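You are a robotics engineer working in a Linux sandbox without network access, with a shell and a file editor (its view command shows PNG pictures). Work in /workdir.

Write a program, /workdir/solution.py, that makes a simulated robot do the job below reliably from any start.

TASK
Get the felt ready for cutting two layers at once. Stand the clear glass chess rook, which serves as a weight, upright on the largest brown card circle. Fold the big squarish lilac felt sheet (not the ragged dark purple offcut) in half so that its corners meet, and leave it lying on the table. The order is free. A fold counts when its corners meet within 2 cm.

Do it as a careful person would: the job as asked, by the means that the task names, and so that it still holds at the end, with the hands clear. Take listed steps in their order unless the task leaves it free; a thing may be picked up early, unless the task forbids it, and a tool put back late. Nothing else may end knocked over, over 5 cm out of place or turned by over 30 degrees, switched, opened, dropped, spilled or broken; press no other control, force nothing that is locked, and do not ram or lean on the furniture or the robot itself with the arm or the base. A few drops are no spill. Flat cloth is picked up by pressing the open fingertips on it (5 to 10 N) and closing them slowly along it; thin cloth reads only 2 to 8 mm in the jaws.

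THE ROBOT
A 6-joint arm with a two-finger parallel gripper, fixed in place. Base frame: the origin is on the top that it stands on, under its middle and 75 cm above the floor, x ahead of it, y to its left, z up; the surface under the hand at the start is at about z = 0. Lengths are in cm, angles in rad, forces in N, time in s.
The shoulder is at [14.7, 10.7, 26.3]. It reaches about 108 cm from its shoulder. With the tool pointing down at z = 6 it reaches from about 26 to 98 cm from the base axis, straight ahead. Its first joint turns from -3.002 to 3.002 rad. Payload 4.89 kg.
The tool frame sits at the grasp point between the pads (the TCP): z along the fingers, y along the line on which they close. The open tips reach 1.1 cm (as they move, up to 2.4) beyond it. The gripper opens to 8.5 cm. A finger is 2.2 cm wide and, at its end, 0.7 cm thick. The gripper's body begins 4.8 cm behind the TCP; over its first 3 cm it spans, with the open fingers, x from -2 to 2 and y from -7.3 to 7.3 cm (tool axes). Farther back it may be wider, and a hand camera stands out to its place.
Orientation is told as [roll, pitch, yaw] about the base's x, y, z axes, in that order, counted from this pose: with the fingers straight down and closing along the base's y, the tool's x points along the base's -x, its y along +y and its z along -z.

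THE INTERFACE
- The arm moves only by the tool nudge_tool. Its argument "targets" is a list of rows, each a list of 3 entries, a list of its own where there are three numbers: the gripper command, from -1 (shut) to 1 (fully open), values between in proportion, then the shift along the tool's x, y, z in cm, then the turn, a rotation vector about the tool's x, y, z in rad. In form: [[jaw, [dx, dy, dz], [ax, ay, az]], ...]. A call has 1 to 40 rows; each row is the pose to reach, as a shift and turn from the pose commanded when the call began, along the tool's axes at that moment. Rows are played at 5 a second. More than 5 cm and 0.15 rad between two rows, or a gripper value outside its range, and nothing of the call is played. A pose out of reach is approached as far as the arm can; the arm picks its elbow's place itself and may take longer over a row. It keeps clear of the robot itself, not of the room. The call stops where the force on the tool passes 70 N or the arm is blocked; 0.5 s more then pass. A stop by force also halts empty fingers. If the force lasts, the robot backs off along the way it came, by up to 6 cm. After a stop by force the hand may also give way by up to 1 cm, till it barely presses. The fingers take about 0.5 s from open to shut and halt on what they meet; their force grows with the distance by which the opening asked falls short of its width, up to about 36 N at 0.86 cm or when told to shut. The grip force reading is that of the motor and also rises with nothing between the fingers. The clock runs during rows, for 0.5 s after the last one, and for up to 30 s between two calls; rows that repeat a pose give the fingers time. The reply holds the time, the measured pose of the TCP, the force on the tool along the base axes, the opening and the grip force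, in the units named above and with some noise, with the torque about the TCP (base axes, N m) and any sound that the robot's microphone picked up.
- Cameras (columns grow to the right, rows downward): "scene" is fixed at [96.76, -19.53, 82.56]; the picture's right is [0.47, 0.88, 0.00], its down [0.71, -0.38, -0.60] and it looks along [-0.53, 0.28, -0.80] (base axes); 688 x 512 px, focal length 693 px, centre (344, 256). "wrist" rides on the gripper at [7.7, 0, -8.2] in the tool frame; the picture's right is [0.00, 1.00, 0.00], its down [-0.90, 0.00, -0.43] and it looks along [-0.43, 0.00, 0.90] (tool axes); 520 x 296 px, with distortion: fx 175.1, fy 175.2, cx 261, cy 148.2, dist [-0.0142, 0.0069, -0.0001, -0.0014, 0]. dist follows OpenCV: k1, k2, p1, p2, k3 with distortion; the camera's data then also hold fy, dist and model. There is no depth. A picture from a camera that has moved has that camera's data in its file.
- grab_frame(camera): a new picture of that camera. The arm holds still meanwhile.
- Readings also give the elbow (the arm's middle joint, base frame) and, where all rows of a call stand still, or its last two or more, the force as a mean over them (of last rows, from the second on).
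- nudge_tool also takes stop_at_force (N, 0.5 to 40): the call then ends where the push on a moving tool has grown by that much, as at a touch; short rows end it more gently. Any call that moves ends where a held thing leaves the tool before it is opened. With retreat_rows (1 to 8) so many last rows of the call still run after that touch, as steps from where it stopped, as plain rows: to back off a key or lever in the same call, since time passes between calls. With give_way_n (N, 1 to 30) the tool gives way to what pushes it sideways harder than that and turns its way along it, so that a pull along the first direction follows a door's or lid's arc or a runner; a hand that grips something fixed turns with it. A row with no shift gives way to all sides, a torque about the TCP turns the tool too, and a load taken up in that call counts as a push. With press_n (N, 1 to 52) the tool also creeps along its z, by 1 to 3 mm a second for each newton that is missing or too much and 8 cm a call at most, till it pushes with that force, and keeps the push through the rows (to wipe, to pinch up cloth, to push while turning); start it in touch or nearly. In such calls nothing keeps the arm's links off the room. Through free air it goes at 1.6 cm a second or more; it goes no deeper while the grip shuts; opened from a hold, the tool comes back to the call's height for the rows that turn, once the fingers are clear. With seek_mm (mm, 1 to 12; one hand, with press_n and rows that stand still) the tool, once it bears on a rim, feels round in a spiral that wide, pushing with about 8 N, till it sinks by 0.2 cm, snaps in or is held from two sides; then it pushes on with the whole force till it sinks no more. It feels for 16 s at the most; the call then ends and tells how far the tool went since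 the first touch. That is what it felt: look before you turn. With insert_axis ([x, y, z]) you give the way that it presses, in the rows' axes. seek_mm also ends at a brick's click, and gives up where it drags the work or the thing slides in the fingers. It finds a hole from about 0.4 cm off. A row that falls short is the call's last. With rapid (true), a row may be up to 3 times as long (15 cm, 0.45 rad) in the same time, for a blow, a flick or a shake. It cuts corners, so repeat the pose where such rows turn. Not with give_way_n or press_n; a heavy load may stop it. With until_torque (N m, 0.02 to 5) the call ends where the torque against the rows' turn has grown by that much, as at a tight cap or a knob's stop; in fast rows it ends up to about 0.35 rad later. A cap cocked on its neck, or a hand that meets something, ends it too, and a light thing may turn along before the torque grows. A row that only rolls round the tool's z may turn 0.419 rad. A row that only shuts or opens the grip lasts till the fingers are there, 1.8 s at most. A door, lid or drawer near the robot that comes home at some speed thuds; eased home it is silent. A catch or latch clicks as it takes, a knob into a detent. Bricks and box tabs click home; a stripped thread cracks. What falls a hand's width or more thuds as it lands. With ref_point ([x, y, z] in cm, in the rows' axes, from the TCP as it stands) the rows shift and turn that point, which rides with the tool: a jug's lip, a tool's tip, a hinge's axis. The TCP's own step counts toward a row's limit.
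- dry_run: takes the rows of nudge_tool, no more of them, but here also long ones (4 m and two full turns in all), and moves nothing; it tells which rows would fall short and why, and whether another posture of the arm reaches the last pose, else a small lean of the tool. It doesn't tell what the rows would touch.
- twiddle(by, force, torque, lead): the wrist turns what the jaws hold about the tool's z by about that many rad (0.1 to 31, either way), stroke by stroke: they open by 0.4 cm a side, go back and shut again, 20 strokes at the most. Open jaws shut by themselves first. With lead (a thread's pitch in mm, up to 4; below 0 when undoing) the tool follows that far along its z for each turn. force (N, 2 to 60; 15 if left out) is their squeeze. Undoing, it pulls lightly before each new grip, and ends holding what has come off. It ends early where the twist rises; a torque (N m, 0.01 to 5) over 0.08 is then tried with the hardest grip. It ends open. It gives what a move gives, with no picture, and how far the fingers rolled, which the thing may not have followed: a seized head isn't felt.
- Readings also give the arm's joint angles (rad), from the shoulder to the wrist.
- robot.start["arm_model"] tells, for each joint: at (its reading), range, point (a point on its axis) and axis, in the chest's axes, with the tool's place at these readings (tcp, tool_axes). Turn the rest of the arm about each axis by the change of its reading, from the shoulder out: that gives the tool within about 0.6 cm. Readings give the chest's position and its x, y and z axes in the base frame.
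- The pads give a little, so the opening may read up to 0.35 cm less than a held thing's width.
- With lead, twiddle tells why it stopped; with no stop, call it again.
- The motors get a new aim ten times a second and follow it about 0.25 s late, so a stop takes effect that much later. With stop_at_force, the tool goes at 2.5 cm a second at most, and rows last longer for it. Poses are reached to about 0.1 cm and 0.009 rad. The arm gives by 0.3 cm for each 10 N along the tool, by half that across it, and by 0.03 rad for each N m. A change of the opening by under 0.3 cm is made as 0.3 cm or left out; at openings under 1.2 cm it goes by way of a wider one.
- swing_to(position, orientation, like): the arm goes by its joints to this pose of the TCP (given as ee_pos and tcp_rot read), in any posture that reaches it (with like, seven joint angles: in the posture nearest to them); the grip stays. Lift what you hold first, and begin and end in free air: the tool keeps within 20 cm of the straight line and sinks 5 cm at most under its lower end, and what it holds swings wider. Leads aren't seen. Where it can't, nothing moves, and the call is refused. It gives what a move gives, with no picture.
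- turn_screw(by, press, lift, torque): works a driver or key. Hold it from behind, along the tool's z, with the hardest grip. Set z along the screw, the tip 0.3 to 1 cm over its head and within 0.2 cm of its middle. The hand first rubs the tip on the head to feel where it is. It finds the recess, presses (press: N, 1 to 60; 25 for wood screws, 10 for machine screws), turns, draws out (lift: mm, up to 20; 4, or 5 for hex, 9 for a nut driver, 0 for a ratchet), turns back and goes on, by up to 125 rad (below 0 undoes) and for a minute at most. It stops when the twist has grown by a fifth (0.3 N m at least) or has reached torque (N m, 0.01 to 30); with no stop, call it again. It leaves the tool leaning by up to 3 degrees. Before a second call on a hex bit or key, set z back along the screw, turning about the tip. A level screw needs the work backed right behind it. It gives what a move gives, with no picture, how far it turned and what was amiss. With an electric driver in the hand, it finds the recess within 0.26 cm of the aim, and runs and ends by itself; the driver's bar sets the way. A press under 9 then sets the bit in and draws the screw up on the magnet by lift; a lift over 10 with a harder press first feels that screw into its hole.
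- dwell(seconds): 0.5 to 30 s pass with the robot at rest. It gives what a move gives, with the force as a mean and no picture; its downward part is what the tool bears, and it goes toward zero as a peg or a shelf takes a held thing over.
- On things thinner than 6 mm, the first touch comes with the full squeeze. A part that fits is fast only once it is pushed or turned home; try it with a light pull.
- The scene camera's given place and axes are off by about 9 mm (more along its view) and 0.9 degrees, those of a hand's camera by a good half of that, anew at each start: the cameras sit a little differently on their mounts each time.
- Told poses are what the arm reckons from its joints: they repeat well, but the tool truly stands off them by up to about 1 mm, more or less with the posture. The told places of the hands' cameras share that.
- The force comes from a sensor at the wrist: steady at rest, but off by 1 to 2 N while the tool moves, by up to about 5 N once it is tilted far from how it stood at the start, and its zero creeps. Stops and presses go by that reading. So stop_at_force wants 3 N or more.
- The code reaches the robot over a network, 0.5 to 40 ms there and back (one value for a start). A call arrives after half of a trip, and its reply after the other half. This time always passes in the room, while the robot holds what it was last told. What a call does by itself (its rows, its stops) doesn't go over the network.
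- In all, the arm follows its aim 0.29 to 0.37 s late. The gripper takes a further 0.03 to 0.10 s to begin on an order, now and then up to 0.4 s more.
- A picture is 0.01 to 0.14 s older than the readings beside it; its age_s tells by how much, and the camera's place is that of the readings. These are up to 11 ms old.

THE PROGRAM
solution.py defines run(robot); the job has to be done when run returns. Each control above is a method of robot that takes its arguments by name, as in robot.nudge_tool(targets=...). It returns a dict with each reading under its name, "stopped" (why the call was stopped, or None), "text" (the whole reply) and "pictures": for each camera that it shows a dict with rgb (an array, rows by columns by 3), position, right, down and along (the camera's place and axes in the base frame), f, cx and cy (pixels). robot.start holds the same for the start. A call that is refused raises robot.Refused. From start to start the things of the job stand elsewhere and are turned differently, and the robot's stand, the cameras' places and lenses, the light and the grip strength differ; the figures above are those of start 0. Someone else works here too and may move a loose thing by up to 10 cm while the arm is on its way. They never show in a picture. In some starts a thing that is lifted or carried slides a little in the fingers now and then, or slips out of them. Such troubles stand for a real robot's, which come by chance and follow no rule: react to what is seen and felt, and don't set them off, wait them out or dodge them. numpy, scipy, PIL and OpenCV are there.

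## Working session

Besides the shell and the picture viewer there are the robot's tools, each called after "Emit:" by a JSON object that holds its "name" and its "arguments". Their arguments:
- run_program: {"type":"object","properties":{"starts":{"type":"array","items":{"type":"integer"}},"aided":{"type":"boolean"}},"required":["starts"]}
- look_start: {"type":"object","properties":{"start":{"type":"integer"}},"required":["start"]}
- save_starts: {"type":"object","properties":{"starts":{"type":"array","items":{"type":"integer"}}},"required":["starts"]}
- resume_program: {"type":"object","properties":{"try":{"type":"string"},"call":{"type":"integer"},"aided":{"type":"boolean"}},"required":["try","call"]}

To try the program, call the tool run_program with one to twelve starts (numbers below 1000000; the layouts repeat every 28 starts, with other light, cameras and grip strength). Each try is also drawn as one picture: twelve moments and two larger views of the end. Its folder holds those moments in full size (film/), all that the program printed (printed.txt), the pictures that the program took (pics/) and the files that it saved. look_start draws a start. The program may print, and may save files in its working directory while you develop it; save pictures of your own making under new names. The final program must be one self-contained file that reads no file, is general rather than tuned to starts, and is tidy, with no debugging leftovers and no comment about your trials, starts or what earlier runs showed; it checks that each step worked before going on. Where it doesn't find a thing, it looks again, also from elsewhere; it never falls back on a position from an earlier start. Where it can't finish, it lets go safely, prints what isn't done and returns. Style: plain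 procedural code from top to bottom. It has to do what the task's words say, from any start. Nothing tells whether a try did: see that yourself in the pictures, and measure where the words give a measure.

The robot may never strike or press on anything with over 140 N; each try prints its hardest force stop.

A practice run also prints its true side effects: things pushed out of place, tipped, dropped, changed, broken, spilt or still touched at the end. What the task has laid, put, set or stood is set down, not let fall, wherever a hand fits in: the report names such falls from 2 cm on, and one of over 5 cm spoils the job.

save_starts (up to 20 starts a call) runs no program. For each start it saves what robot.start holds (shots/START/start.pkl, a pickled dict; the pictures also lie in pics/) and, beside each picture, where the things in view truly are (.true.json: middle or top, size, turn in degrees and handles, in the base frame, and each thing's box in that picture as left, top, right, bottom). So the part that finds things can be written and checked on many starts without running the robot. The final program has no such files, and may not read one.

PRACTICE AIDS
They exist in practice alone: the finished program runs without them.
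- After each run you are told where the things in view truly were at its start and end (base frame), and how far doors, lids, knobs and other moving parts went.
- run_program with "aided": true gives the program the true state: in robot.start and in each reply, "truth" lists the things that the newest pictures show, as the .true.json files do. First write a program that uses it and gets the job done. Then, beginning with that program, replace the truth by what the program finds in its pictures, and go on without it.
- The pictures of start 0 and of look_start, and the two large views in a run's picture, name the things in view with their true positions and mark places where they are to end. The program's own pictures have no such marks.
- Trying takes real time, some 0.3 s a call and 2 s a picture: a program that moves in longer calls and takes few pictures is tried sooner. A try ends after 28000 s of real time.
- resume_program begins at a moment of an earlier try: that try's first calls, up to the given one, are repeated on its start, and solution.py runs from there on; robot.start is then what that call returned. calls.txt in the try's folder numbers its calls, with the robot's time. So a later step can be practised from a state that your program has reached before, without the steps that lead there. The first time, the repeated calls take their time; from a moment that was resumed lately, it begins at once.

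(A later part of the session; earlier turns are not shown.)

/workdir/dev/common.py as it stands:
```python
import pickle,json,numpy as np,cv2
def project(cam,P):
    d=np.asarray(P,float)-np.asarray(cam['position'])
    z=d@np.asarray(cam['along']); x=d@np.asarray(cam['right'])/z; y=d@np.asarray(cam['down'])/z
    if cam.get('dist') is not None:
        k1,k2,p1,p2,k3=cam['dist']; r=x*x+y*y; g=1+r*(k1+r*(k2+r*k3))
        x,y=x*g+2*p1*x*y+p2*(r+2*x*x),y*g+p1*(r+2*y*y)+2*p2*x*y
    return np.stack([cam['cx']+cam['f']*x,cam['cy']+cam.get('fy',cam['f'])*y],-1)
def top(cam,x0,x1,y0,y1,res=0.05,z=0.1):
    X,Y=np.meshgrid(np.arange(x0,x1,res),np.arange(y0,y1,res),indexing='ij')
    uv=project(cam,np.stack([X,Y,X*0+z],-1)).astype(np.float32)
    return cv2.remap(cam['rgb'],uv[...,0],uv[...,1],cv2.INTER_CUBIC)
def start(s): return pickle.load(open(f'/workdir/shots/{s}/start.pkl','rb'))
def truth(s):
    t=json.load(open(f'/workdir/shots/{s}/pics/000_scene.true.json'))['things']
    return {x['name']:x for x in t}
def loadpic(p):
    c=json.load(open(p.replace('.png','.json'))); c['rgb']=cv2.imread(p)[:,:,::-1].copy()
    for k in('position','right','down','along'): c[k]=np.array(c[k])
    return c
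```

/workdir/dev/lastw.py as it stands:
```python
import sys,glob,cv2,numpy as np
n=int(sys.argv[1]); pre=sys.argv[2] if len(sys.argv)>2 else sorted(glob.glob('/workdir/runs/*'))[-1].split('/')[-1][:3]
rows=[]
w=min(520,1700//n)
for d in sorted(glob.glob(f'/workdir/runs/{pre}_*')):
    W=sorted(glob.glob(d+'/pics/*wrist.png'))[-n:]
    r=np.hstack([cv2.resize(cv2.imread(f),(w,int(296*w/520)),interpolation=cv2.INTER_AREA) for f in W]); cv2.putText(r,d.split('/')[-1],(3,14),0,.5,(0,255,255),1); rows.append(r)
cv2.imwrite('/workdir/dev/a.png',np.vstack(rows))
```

Emit:
{"name": "run_program", "arguments": {"starts": [6,8,4,5], "aided": true}}

```text
start 6: the program ran to its end; ended at 85 s after 65 calls; force stops 0; side effects: none; picture: runs/011_start6/film.png
truly, at the start (base frame, cm): glass chess rook middle [65.7, 5.7, 2.6], turned -50.0 degrees; large card circle middle [35.0, 5.0, 0.0], its own corners [[29.3, -0.7, 0.0], [40.7, -0.7, 0.0], [40.7, 10.7, 0.0], [29.3, 10.7, 0.0]], 100% lying open; lilac felt sheet middle [62.0, 6.0, 0.1], its own corners [[50.9, -3.5, 0.1], [72.5, -5.8, 0.2], [75.2, 15.1, 0.1], [48.7, 14.5, 0.1]], 100% lying open; craft table top [36.0, -25.8, 0.0], turned 0.0 degrees; thread spool middle [57.7, -11.3, 2.4], turned 0.0 degrees; thread spool middle [52.7, -11.3, 2.4], turned 0.0 degrees; thread spool middle [60.5, -15.7, 2.4], turned 0.0 degrees; thread spool middle [55.5, -15.7, 2.4], turned 0.0 degrees; button tin lid middle [73.5, -13.0, 3.6], turned 0.0 degrees; wooden spool tray middle [56.0, -13.5, 1.1], turned 2.0 degrees; thread spool middle [50.5, -15.7, 2.4], turned 0.0 degrees; button tin middle [73.5, -13.0, 1.9], turned 0.0 degrees; pencil pot middle [41.5, -11.0, 4.5], turned 0.0 degrees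; button middle [66.3, -23.3, 0.9], turned 30.0 degrees; button dish middle [67.0, -24.5, 1.2], turned 0.0 degrees; button middle [68.4, -24.5, 0.9], turned 0.0 degrees
truly, at the end (base frame, cm): glass chess rook middle [35.0, 5.0, 2.5], turned -50.0 degrees; large card circle middle [35.0, 5.0, 0.0], its own corners [[29.3, -0.7, 0.0], [40.7, -0.7, 0.0], [40.7, 10.7, 0.0], [29.3, 10.7, 0.0]], 100% lying open; lilac felt sheet middle [56.2, 5.8, 1.1], its own corners [[51.9, -4.1, 0.1], [51.5, -5.4, 0.6], [49.7, 15.2, 0.3], [48.8, 13.8, 0.1]], 52% lying open; craft table top [36.0, -25.8, 0.0], turned 0.0 degrees; thread spool middle [57.7, -11.3, 2.4], turned 0.0 degrees; thread spool middle [52.7, -11.3, 2.4], turned 0.0 degrees; wooden spool tray middle [56.0, -13.5, 1.1], turned 2.0 degrees; thread spool middle [55.5, -15.7, 2.4], turned 0.0 degrees; thread spool middle [60.5, -15.7, 2.4], turned 0.0 degrees; thread spool middle [50.5, -15.7, 2.4], turned 0.0 degrees; pencil pot middle [41.5, -11.0, 4.5], turned 0.0 degrees; button tin lid middle [73.5, -13.0, 3.6], turned 0.0 degrees; button tin middle [73.5, -13.0, 1.9], turned 0.0 degrees; button dish middle [67.0, -24.5, 1.2], turned 0.0 degrees; button middle [68.4, -24.5, 0.9], turned 0.0 degrees; brass pattern weight middle [33.1, -24.0, 0.5], turned 14.0 degrees
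{}
close t 36.5 [73.71, 4.6, 2.6] [-0.005, 0.697, -0.038] F [1.7, -1.1, 8.6] op 0.24 g 40.6  ['mean force: [2.54, -0.27, 7.02]']
mid: B-A n 10.99 e 0.74 z 11.6 | C-D n 12.25 e -2.53 z 13.4 | d 15.99 18.33 | mid 50.35 4.85 ang 9.8 top 13.5
arc t 44.0 [49.28, 4.9, 5.17] [0.003, -0.447, 0.007] F [-2.2, -0.2, -1.6] op 0.24 g 40.7  []
down: B-A n 1.71 e 1.02 z 6.8 | C-D n 5.01 e -1.51 z 6.8 | d 7.08 8.58 | mid 50.40 4.85 ang 10.1 top 6.9
END: B-A n 0.41 e 0.03 z 0.1 | C-D n 4.43 e 2.05 z 0.1 | d 0.42 4.88 | mid 50.40 4.85 ang 10.1 top 4.4
   want da -2.00 db -1.70 best 1.42
END: B-A n -0.93 e -1.26 z 0.4 | C-D n 0.52 e 1.23 z 0.2 | d 1.62 1.35 | mid 50.35 4.80 ang 9.9 top 3.8
   want da 0.45 db -0.05 best 1.45
END: B-A n -0.61 e -1.22 z 0.5 | C-D n 1.02 e 1.25 z 0.2 | d 1.45 1.62 | mid 50.40 4.85 ang 9.5 top 3.7
   want da 0.05 db -0.15 best 1.45
END: B-A n -0.63 e -1.31 z 0.5 | C-D n 0.79 e 1.08 z 0.2 | d 1.54 1.36 | mid 50.40 4.85 ang 9.5 top 3.7
   want da 0.15 db -0.00 best 1.42
END: B-A n -0.61 e -1.22 z 0.5 | C-D n 1.02 e 1.25 z 0.2 | d 1.45 1.62 | mid 50.40 4.85 ang 9.5 top 3.7

start 8: the program ran to its end; ended at 81 s after 65 calls; force stops 0; side effects: none; picture: runs/011_start8/film.png
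truly, at the start (base frame, cm): glass chess rook middle [59.9, 0.1, 2.6], turned -17.0 degrees; large card circle middle [40.0, 0.0, 0.0], its own corners [[34.3, -5.7, 0.0], [45.7, -5.7, 0.0], [45.7, 5.7, 0.0], [34.3, 5.7, 0.0]], 100% lying open; lilac felt sheet middle [67.0, 1.0, 0.1], its own corners [[56.0, -8.5, 0.1], [77.6, -10.7, 0.2], [80.2, 10.2, 0.1], [53.7, 9.4, 0.1]], 100% lying open; thread spool middle [57.7, -16.3, 2.4], turned 0.0 degrees; thread spool middle [62.7, -16.3, 2.4], turned 0.0 degrees; thread spool middle [60.5, -20.7, 2.4], turned 0.0 degrees; thread spool middle [55.5, -20.7, 2.4], turned 0.0 degrees; pencil pot middle [46.5, -16.0, 4.5], turned 0.0 degrees; thread spool middle [65.5, -20.7, 2.4], turned 0.0 degrees; wooden spool tray middle [61.0, -18.5, 1.1], turned 2.0 degrees; button tin lid middle [78.5, -18.0, 3.6], turned 0.0 degrees; button tin middle [78.5, -18.0, 1.9], turned 0.0 degrees; button middle [71.3, -28.3, 0.9], turned 30.0 degrees; button dish middle [72.0, -29.5, 1.2], turned 0.0 degrees; button middle [71.3, -30.7, 0.9], turned 60.0 degrees; button middle [73.4, -29.5, 0.9], turned 0.0 degrees
truly, at the end (base frame, cm): glass chess rook middle [40.0, 0.0, 2.5], turned -19.0 degrees; large card circle middle [40.0, 0.0, 0.0], its own corners [[34.3, -5.7, 0.0], [45.7, -5.7, 0.0], [45.7, 5.7, 0.0], [34.3, 5.7, 0.0]], 100% lying open; lilac felt sheet middle [61.7, 1.1, 1.2], its own corners [[56.7, -8.5, 0.1], [56.9, -10.1, 0.6], [55.6, 10.6, 0.2], [54.7, 9.5, 0.1]], 51% lying open; thread spool middle [62.7, -16.3, 2.4], turned 0.0 degrees; thread spool middle [57.7, -16.3, 2.4], turned 0.0 degrees; wooden spool tray middle [61.0, -18.5, 1.1], turned 2.0 degrees; thread spool middle [60.5, -20.7, 2.4],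 turned 0.0 degrees; pencil pot middle [46.5, -16.0, 4.5], turned 0.0 degrees; thread spool middle [65.5, -20.7, 2.4], turned 0.0 degrees; thread spool middle [55.5, -20.7, 2.4], turned 0.0 degrees; button tin lid middle [78.5, -18.0, 3.6], turned 0.0 degrees; button tin middle [78.5, -18.0, 1.9], turned 0.0 degrees; button middle [71.3, -28.3, 0.9], turned 30.0 degrees; button dish middle [72.0, -29.5, 1.2], turned 0.0 degrees; button middle [73.4, -29.5, 0.9], turned 0.0 degrees; button middle [71.3, -30.7, 0.9], turned 60.0 degrees
truly, parts that move: presser foot lever turns from 0 (shut) to 60 (open) degrees: 0 at the start, 0 to 0 on the way, 0 at the end; presser foot slides from 0 (shut) to 9 (open) mm: 0 at the start, 0 to 0 on the way, 0 at the end; needle bar slides from 0 (shut) to 28 (open) mm: 0 at the start, 0 to 0 on the way, 0 at the end
{'W': 2.5, 'at': 5}
close t 34.5 [78.61, -0.3, 2.7] [0.007, 0.698, -0.024] F [1.4, -2.4, 2.5] op 0.32 g 6.7 stopped in row 9: the held thing left the tool; the commanded pose is  ['mean force: [1.58, -2.67, 7.0]']
mid: B-A n 9.20 e -0.52 z 13.1 | C-D n 13.93 e -4.16 z 13.8 | d 16.02 20.04 | mid 55.60 0.50 ang 6.3 top 13.9
arc t 41.9 [54.58, 0.49, 5.15] [0.002, -0.448, -0.041] F [-1.5, 1.5, -0.7] op 0.32 g 5.6  []
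down: B-A n -0.50 e 0.06 z 5.7 | C-D n 5.68 e -3.25 z 8.7 | d 5.72 10.88 | mid 55.70 0.50 ang 6.3 top 8.8
END: B-A n 1.68 e -2.10 z 0.1 | C-D n 1.66 e 0.42 z 0.1 | d 2.69 1.71 | mid 55.70 0.50 ang 6.3 top 4.3
   want da -1.60 db 0.65 best 1.39
END: B-A n 0.41 e -1.76 z 0.0 | C-D n 0.78 e 0.72 z 0.1 | d 1.80 1.07 | mid 55.70 0.50 ang 6.3 top 3.8
   want da -0.45 db 0.40 best 1.36
END: B-A n -0.08 e -1.60 z 0.6 | C-D n 0.81 e 0.92 z 0.2 | d 1.71 1.24 | mid 55.70 0.50 ang 6.3 top 3.7
   want da -0.30 db 0.25 best 1.43
END: B-A n -0.08 e -1.60 z 0.6 | C-D n 0.92 e 1.00 z 0.1 | d 1.71 1.36 | mid 55.70 0.50 ang 6.3 top 3.7
   want da -0.35 db 0.20 best 1.47
END: B-A n 0.02 e -1.61 z 0.5 | C-D n 1.02 e 0.99 z 0.1 | d 1.69 1.42 | mid 55.70 0.50 ang 6.3 top 3.8

start 4: the program ran to its end; ended at 85 s after 65 calls; force stops 0; side effects: none; picture: runs/011_start4/film.png
truly, at the start (base frame, cm): glass chess rook middle [79.2, 6.7, 2.6], turned 165.0 degrees; large card circle middle [40.0, 0.0, 0.0], its own corners [[34.3, -5.7, 0.0], [45.7, -5.7, 0.0], [45.7, 5.7, 0.0], [34.3, 5.7, 0.0]], 100% lying open; lilac felt sheet middle [67.0, 1.0, 0.1], its own corners [[56.0, -8.6, 0.1], [77.6, -10.7, 0.2], [80.2, 10.2, 0.1], [53.7, 9.4, 0.1]], 100% lying open; craft table top [41.0, -30.8, 0.0], turned 0.0 degrees; framed magnet board middle [32.0, -24.5, 6.4], turned 0.0 degrees; bead-head pin middle [22.0, -31.3, 5.9], turned 0.0 degrees; bead-head pin middle [23.5, -28.3, 4.8], turned 0.0 degrees; bead-head pin middle [21.9, -30.0, 5.4], turned 0.0 degrees; dome magnet middle [28.8, -26.1, 4.1], turned 0.0 degrees; bead-head pin middle [21.7, -32.7, 5.2], turned 0.0 degrees; bead-head pin middle [20.6, -29.9, 5.0], turned 0.0 degrees; bead-head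 pin middle [20.8, -31.4, 5.0], turned 0.0 degrees; bead-head pin middle [19.9, -31.2, 5.3], turned 0.0 degrees; bead-head pin middle [21.5, -27.4, 3.9], turned 0.0 degrees; bead-head pin middle [20.4, -30.5, 4.6], turned 0.0 degrees; crystal magnet middle [26.1, -26.2, 2.8], turned 0.0 degrees
truly, at the end (base frame, cm): glass chess rook middle [40.0, 0.0, 2.5], turned 164.0 degrees; large card circle middle [40.0, 0.0, 0.0], its own corners [[34.3, -5.7, 0.0], [45.7, -5.7, 0.0], [45.7, 5.7, 0.0], [34.3, 5.7, 0.0]], 100% lying open; lilac felt sheet middle [62.0, 1.2, 1.0], its own corners [[56.6, -8.3, 0.1], [56.7, -9.7, 0.5], [56.4, 11.0, 0.3], [55.2, 9.8, 0.1]], 53% lying open; thread spool middle [62.7, -16.3, 2.4], turned 0.0 degrees; thread spool middle [57.7, -16.3, 2.4], turned 0.0 degrees; wooden spool tray middle [61.0, -18.5, 1.1], turned 2.0 degrees; thread spool middle [65.5, -20.7, 2.4], turned 0.0 degrees; thread spool middle [60.5, -20.7, 2.4], turned 0.0 degrees; thread spool middle [55.5, -20.7, 2.4], turned 0.0 degrees; pencil pot middle [46.5, -16.0, 4.5], turned 0.0 degrees; button tin lid middle [78.5, -18.0, 3.6], turned 0.0 degrees; button tin middle [78.5, -18.0, 1.9], turned 0.0 degrees; button middle [71.3, -28.3, 0.9], turned 30.0 degrees; button dish middle [72.0, -29.5, 1.2], turned 0.0 degrees; button middle [73.4, -29.5, 0.9], turned 0.0 degrees; button middle [71.3, -30.7, 0.9], turned 60.0 degrees
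truly, parts that move: presser foot lever turns from 0 (shut) to 60 (open) degrees: 0 at the start, 0 to 0 on the way, 0 at the end; presser foot slides from 0 (shut) to 9 (open) mm: 0 at the start, 0 to 0 on the way, 0 at the end; needle bar slides from 0 (shut) to 28 (open) mm: 0 at the start, 0 to 0 on the way, 0 at the end
{'W': 2.5, 'H': 12, 'at': 7, 'h': 1.5}
close t 39.3 [78.68, -0.28, 2.62] [0.0, 0.702, -0.025] F [-3.1, -0.7, 7.0] op 0.24 g 29.3  ['mean force: [-2.44, -0.51, 7.05]']
mid: B-A n 9.49 e -0.48 z 13.8 | C-D n 13.54 e -4.08 z 15.1 | d 16.75 20.69 | mid 55.85 0.75 ang 4.1 top 15.2
arc t 46.7 [54.81, 0.81, 5.19] [0.002, -0.445, -0.08] F [0.8, -0.7, 1.7] op 0.24 g 29.2  []
down: B-A n -0.99 e 0.18 z 5.7 | C-D n 5.47 e -3.23 z 9.0 | d 5.79 11.01 | mid 55.90 0.75 ang 4.4 top 9.1
END: B-A n 1.84 e -2.15 z 0.0 | C-D n 1.83 e 0.26 z 0.1 | d 2.83 1.85 | mid 55.90 0.75 ang 4.4 top 4.3
   want da -1.75 db 0.75 best 1.38
END: B-A n -0.71 e -1.35 z 0.6 | C-D n 0.38 e 1.07 z 0.2 | d 1.64 1.16 | mid 55.90 0.75 ang 4.4 top 3.4
   want da 0.30 db 0.10 best 1.37
END: B-A n 0.09 e -1.41 z 0.3 | C-D n 1.39 e 1.10 z 0.2 | d 1.45 1.78 | mid 55.90 0.75 ang 4.4 top 3.4
   want da -0.60 db -0.00 best 1.42
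END: B-A n -0.80 e -1.24 z 0.5 | C-D n 0.39 e 1.17 z 0.2 | d 1.56 1.25 | mid 55.90 0.75 ang 4.4 top 3.4
   want da 0.40 db -0.00 best 1.37
END: B-A n -0.01 e -1.40 z 0.4 | C-D n 1.29 e 1.10 z 0.2 | d 1.46 1.71 | mid 55.90 0.75 ang 4.4 top 3.3

start 5: the program ran to its end; ended at 89 s after 65 calls; force stops 0; side effects: none; picture: runs/011_start5/film.png
truly, at the start (base frame, cm): glass chess rook middle [74.2, 0.2, 2.6], turned -146.0 degrees; large card circle middle [40.0, 5.0, 0.0], its own corners [[34.3, -0.7, 0.0], [45.7, -0.7, 0.0], [45.7, 10.7, 0.0], [34.3, 10.7, 0.0]], 100% lying open; lilac felt sheet middle [67.2, 6.1, 0.1], its own corners [[56.0, -3.2, 0.1], [77.6, -5.8, 0.2], [80.5, 15.1, 0.1], [54.0, 14.8, 0.1]], 100% lying open; pencil pot middle [46.5, -11.0, 4.5], turned 0.0 degrees; thread spool middle [57.7, -11.3, 2.4], turned 0.0 degrees; thread spool middle [62.7, -11.3, 2.4], turned 0.0 degrees; thread spool middle [55.5, -15.7, 2.4], turned 0.0 degrees; thread spool middle [60.5, -15.7, 2.4], turned 0.0 degrees; wooden spool tray middle [61.0, -13.5, 1.1], turned 2.0 degrees; framed magnet board middle [32.0, -19.5, 6.4], turned 0.0 degrees; thread spool middle [65.5, -15.7, 2.4], turned 0.0 degrees; button tin lid middle [78.5, -13.0, 3.6], turned 0.0 degrees
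truly, at the end (base frame, cm): glass chess rook middle [40.1, 5.0, 2.5], turned -152.0 degrees; large card circle middle [40.0, 5.0, 0.0], its own corners [[34.3, -0.7, 0.0], [45.7, -0.7, 0.0], [45.7, 10.7, 0.0], [34.3, 10.7, 0.0]], 100% lying open; lilac felt sheet middle [62.0, 6.3, 1.2], its own corners [[57.1, -3.3, 0.1], [56.6, -4.6, 0.7], [55.9, 16.1, 0.4], [55.1, 14.7, 0.1]], 51% lying open; thread spool middle [57.7, -11.3, 2.4], turned 0.0 degrees; thread spool middle [62.7, -11.3, 2.4], turned 0.0 degrees; wooden spool tray middle [61.0, -13.5, 1.1], turned 2.0 degrees; pencil pot middle [46.5, -11.0, 4.5], turned 0.0 degrees; thread spool middle [60.5, -15.7, 2.4], turned 0.0 degrees; thread spool middle [55.5, -15.7, 2.4], turned 0.0 degrees; thread spool middle [65.5, -15.7, 2.4], turned 0.0 degrees; button tin lid middle [78.5, -13.0, 3.6], turned 0.0 degrees; button tin middle [78.5, -13.0, 1.9], turned 0.0 degrees; button middle [71.3, -23.3, 0.9], turned 30.0 degrees; button dish middle [72.0, -24.5, 1.2], turned 0.0 degrees; button middle [73.4, -24.5, 0.9], turned 0.0 degrees; button middle [71.3, -25.7, 0.9], turned 60.0 degrees
truly, parts that move: presser foot slides from 0 (shut) to 9 (open) mm: 0 at the start, 0 to 0 on the way, 0 at the end
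{'W': 3.5, 'depth': 0.5, 'H': 12, 'at': 4, 'h': 0.8}
close t 42.3 [79.28, 4.65, 2.67] [0.005, 0.701, -0.045] F [-0.9, 1.0, 7.0] op 0.29 g 10.1  ['mean force: [-0.64, 1.12, 7.07]']
mid: B-A n 10.53 e 0.70 z 12.1 | C-D n 12.33 e -3.21 z 14.2 | d 16.06 19.08 | mid 56.05 5.70 ang 6.0 top 14.3
arc t 49.7 [54.92, 5.8, 5.14] [-0.002, -0.449, -0.054] F [-0.5, -2.3, 1.2] op 0.29 g 10.5  []
down: B-A n 0.88 e 0.71 z 6.0 | C-D n 5.78 e -2.35 z 6.1 | d 6.11 8.72 | mid 56.10 5.70 ang 6.3 top 6.2
END: B-A n 1.88 e -1.21 z 0.1 | C-D n 4.25 e 1.14 z 0.1 | d 2.24 4.40 | mid 56.10 5.70 ang 6.3 top 4.2
   want da -2.75 db -0.65 best 1.42
END: B-A n -0.97 e -0.60 z 0.5 | C-D n 1.60 e 1.73 z 0.4 | d 1.24 2.39 | mid 56.10 5.70 ang 6.3 top 3.7
   want da -0.00 db -0.70 best 1.44
END: B-A n -0.47 e -1.56 z 0.7 | C-D n 0.61 e 0.94 z 0.2 | d 1.77 1.14 | mid 56.10 5.70 ang 6.3 top 3.8
   want da 0.15 db 0.20 best 1.46
END: B-A n -0.63 e -1.14 z 0.6 | C-D n 1.16 e 1.38 z 0.3 | d 1.43 1.83 | mid 56.10 5.70 ang 6.3 top 3.8
   want da -0.15 db -0.20 best 1.47
END: B-A n -0.64 e -1.24 z 0.6 | C-D n 0.95 e 1.30 z 0.3 | d 1.52 1.64 | mid 56.10 5.70 ang 6.3 top 3.8
```

```bash
cd /workdir; python3 dev/lastw.py 3; ls runs/011_start4
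```

```text
calls.txt
data.pkl
film
film.png
pics
printed.txt
solution.py
```

View /workdir/dev/a.png

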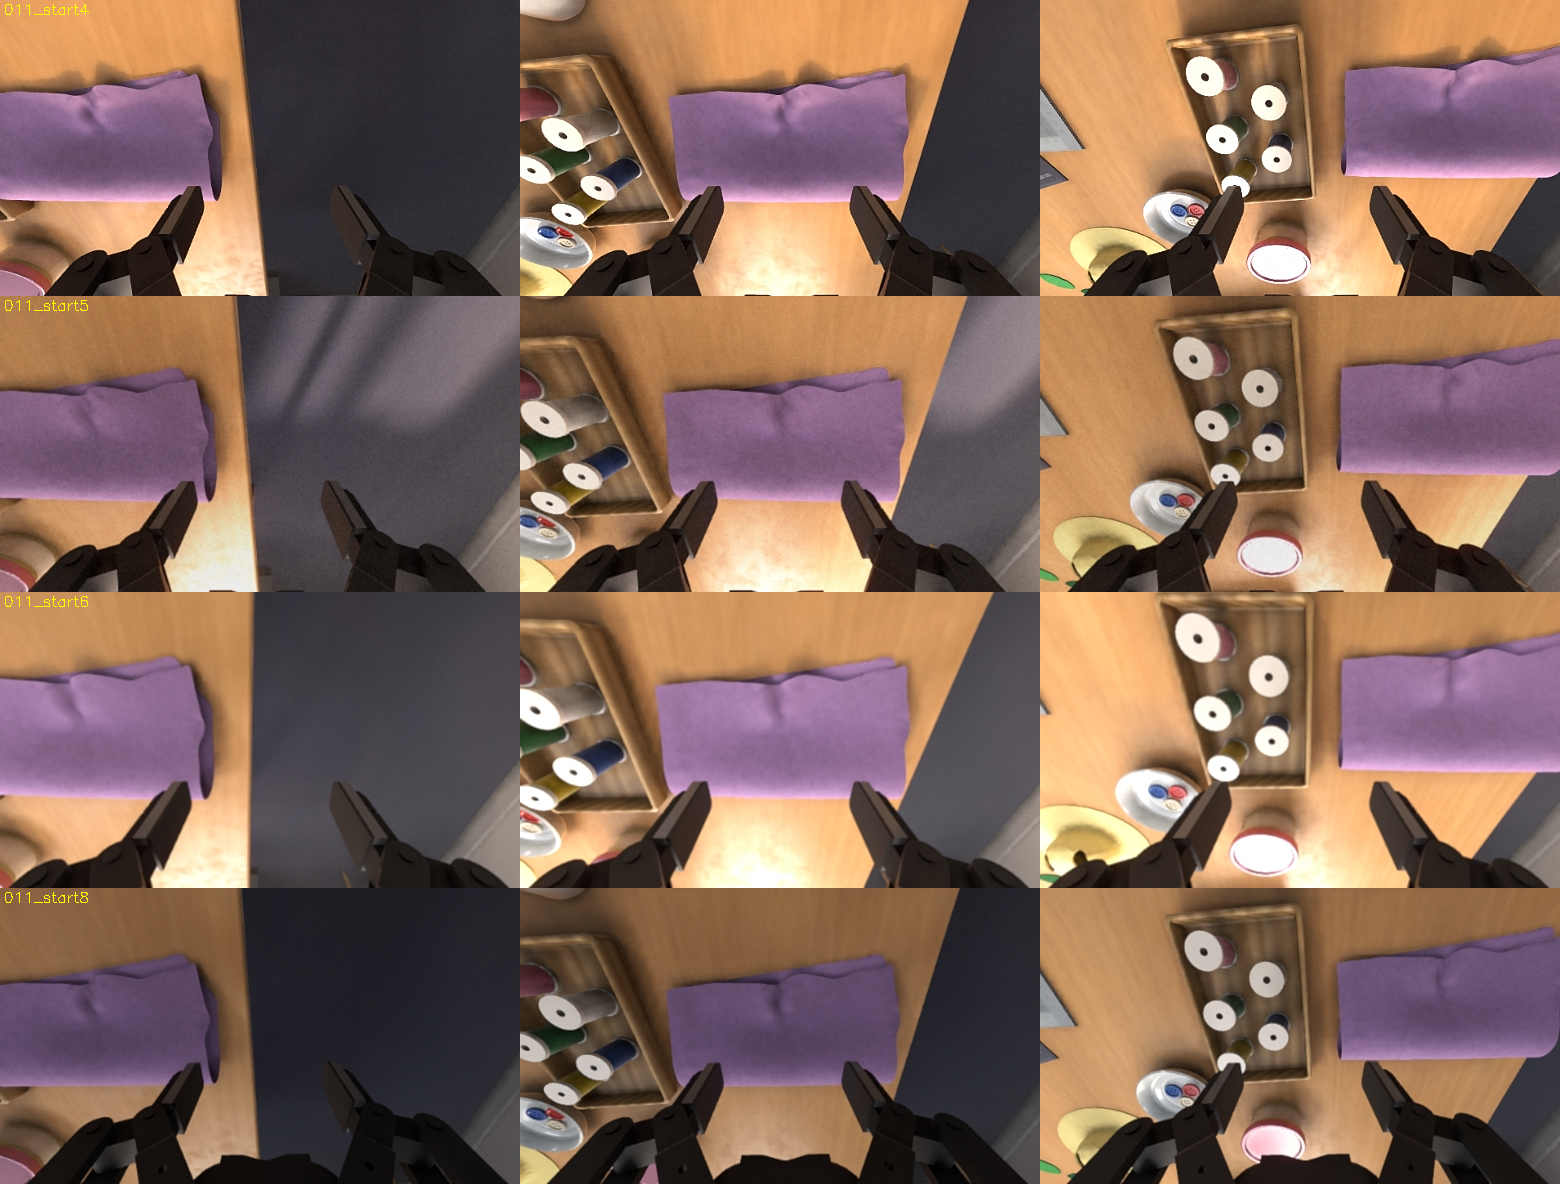

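Emit:
{"name": "save_starts", "arguments": {"starts": [100,101,102,103,104,105,106,107,108,109,110,111,112,113,114,115,116,117,118,119]}}

```text
shots/100: start.pkl, pics/000_scene.true.json, pics/000_wrist.true.json
shots/101: start.pkl, pics/000_scene.true.json, pics/000_wrist.true.json
shots/102: start.pkl, pics/000_scene.true.json, pics/000_wrist.true.json
shots/103: start.pkl, pics/000_scene.true.json, pics/000_wrist.true.json
shots/104: start.pkl, pics/000_scene.true.json, pics/000_wrist.true.json
shots/105: start.pkl, pics/000_scene.true.json, pics/000_wrist.true.json
shots/106: start.pkl, pics/000_scene.true.json, pics/000_wrist.true.json
shots/107: start.pkl, pics/000_scene.true.json, pics/000_wrist.true.json
shots/108: start.pkl, pics/000_scene.true.json, pics/000_wrist.true.json
shots/109: start.pkl, pics/000_scene.true.json, pics/000_wrist.true.json
shots/110: start.pkl, pics/000_scene.true.json, pics/000_wrist.true.json
shots/111: start.pkl, pics/000_scene.true.json, pics/000_wrist.true.json
shots/112: start.pkl, pics/000_scene.true.json, pics/000_wrist.true.json
shots/113: start.pkl, pics/000_scene.true.json, pics/000_wrist.true.json
shots/114: start.pkl, pics/000_scene.true.json, pics/000_wrist.true.json
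shots/115: start.pkl, pics/000_scene.true.json, pics/000_wrist.true.json
shots/116: start.pkl, pics/000_scene.true.json, pics/000_wrist.true.json
shots/117: start.pkl, pics/000_scene.true.json, pics/000_wrist.true.json
shots/118: start.pkl, pics/000_scene.true.json, pics/000_wrist.true.json
shots/119: start.pkl, pics/000_scene.true.json, pics/000_wrist.true.json
```

```bash
cd /workdir/dev && cat > t2.py <<'E'
from common import *
R={}
for s in list(range(28))+list(range(100,120)):
    d=start(s);t=truth(s);c=np.array(t['large card circle']['centre'])
    for cam in('scene','wrist'):
        p=d['pictures'][cam]; im=cv2.GaussianBlur(p['rgb'].astype(np.float32),(0,0),1.5)
        for name,offs in dict(felt=[(19,-5),(17,7)],card=[(0,0),(5,-3),(-4,-4)],wood=[(11,0),(7,9),(-9,7)],floor=[(10,25),(0,30)],offcut=[(-12,-44.5)],pink=[(-12,-62)]).items():
            for o in offs:
                u,v=project(p,c+[*o,0]).round().astype(int)
                if 2<u<im.shape[1]-2 and 2<v<(185 if cam=='wrist' else 510):
                    r,g,b=im[v,u]+1; R.setdefault((name,cam),[]).append((np.log(r/g),np.log(b/g),np.log(r*b/g/g),np.log(b/r),g))
np.set_printoptions(precision=2,suppress=True,linewidth=200)
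for k,v in sorted(R.items()):
    q=np.percentile(v,[0,4,50,96,100],axis=0).T; print(k,len(v),'r/g',q[0],'b/g',q[1],'sum',q[2],'b/r',q[3][1:4],'g',q[4][1:4].round())
print([ (s,truth(s)['glass chess rook']['centre'][:2],truth(s%28)['glass chess rook']['centre'][:2]) for s in (100,101,102)])
E
python3 t2.py
```

```text
('card', 'scene') 144 r/g [0.23 0.25 0.32 0.39 0.42] b/g [-0.46 -0.36 -0.28 -0.22 -0.19] sum [-0.13 -0.05  0.05  0.09  0.11] b/r [-0.75 -0.6  -0.48] g [ 79. 100. 127.]
('card', 'wrist') 109 r/g [0.24 0.27 0.32 0.39 0.4 ] b/g [-0.36 -0.33 -0.27 -0.22 -0.17] sum [-0.02  0.    0.05  0.09  0.1 ] b/r [-0.72 -0.59 -0.51] g [ 84. 102. 128.]
('felt', 'scene') 96 r/g [0.15 0.17 0.24 0.3  0.33] b/g [-0.29  0.22  0.3   0.35  0.38] sum [0.03 0.44 0.55 0.6  0.61] b/r [-0.08  0.07  0.17] g [104. 127. 154.]
('felt', 'wrist') 87 r/g [0.14 0.17 0.24 0.3  0.34] b/g [0.04 0.2  0.3  0.35 0.39] sum [0.19 0.45 0.53 0.6  0.61] b/r [-0.04  0.07  0.14] g [100. 127. 169.]
('floor', 'scene') 87 r/g [-0.09 -0.06  0.02  0.09  0.14] b/g [0.   0.07 0.13 0.21 0.24] sum [0.04 0.08 0.15 0.22 0.23] b/r [-0.01  0.11  0.23] g [ 37.  49. 105.]
('floor', 'wrist') 65 r/g [-0.09 -0.06  0.01  0.05  0.1 ] b/g [0.06 0.09 0.16 0.25 0.28] sum [0.08 0.1  0.16 0.22 0.23] b/r [0.03 0.15 0.3 ] g [42. 57. 88.]
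('offcut', 'scene') 29 r/g [0.04 0.06 0.23 0.29 0.33] b/g [-0.01 -0.01  0.59  0.64  0.66] sum [0.03 0.07 0.83 0.9  0.91] b/r [-0.09  0.34  0.44] g [52. 76. 87.]
('offcut', 'wrist') 8 r/g [0.23 0.23 0.27 0.3  0.3 ] b/g [0.58 0.58 0.6  0.64 0.64] sum [0.82 0.82 0.87 0.9  0.9 ] b/r [0.28 0.34 0.4 ] g [59. 82. 89.]
('pink', 'scene') 21 r/g [0.2  0.21 0.27 0.31 0.33] b/g [0.02 0.05 0.09 0.15 0.15] sum [0.32 0.32 0.37 0.39 0.4 ] b/r [-0.26 -0.17 -0.07] g [131. 148. 173.]
('pink', 'wrist') 7 r/g [0.24 0.25 0.28 0.3  0.3 ] b/g [0.06 0.07 0.09 0.12 0.13] sum [0.34 0.34 0.36 0.39 0.39] b/r [-0.23 -0.18 -0.13] g [125. 160. 172.]
('wood', 'scene') 144 r/g [-0.    0.22  0.31  0.37  0.4 ] b/g [-0.54 -0.5  -0.43 -0.33  0.16] sum [-0.2  -0.18 -0.12 -0.06  0.46] b/r [-0.85 -0.73 -0.56] g [106. 135. 172.]
('wood', 'wrist') 112 r/g [0.2  0.24 0.29 0.35 0.38] b/g [-0.54 -0.47 -0.41 -0.32 -0.27] sum [-0.19 -0.17 -0.11 -0.04  0.02] b/r [-0.82 -0.69 -0.56] g [113. 144. 182.]
[(100, [73.0, -3.9], [73.0, -3.9]), (101, [74.1, 4.4], [74.1, 4.4]), (102, [65.7, 6.6], [65.7, 6.6])]
```

```bash
cd /workdir/dev && cat > t3.py <<'E'
from common import *
import glob
rows=[]
for s in (3,4,6,8):
    rk=np.array(truth(s)['glass chess rook']['centre'])
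    fs=sorted(glob.glob(f'../runs/006_start{s}/pics/*wrist.png'))[2:8]+[f'../runs/006_start{s}/pics/000_scene.png']
    r=[]
    for f in fs:
        p=loadpic(f); u,v=project(p,rk); h=4.2*p['f']/((rk-p['position'])@p['along'])
        M=np.array([[2*h/230,0,u-h],[0,2*h/230,v-h]]); r.append(cv2.warpAffine(p['rgb'],M,(230,230),flags=cv2.WARP_INVERSE_MAP|cv2.INTER_CUBIC))
    rows.append(np.hstack(r))
cv2.imwrite('a.png',np.vstack(rows)[:,:,::-1])
E
python3 t3.py
```

```text
(no output)
```

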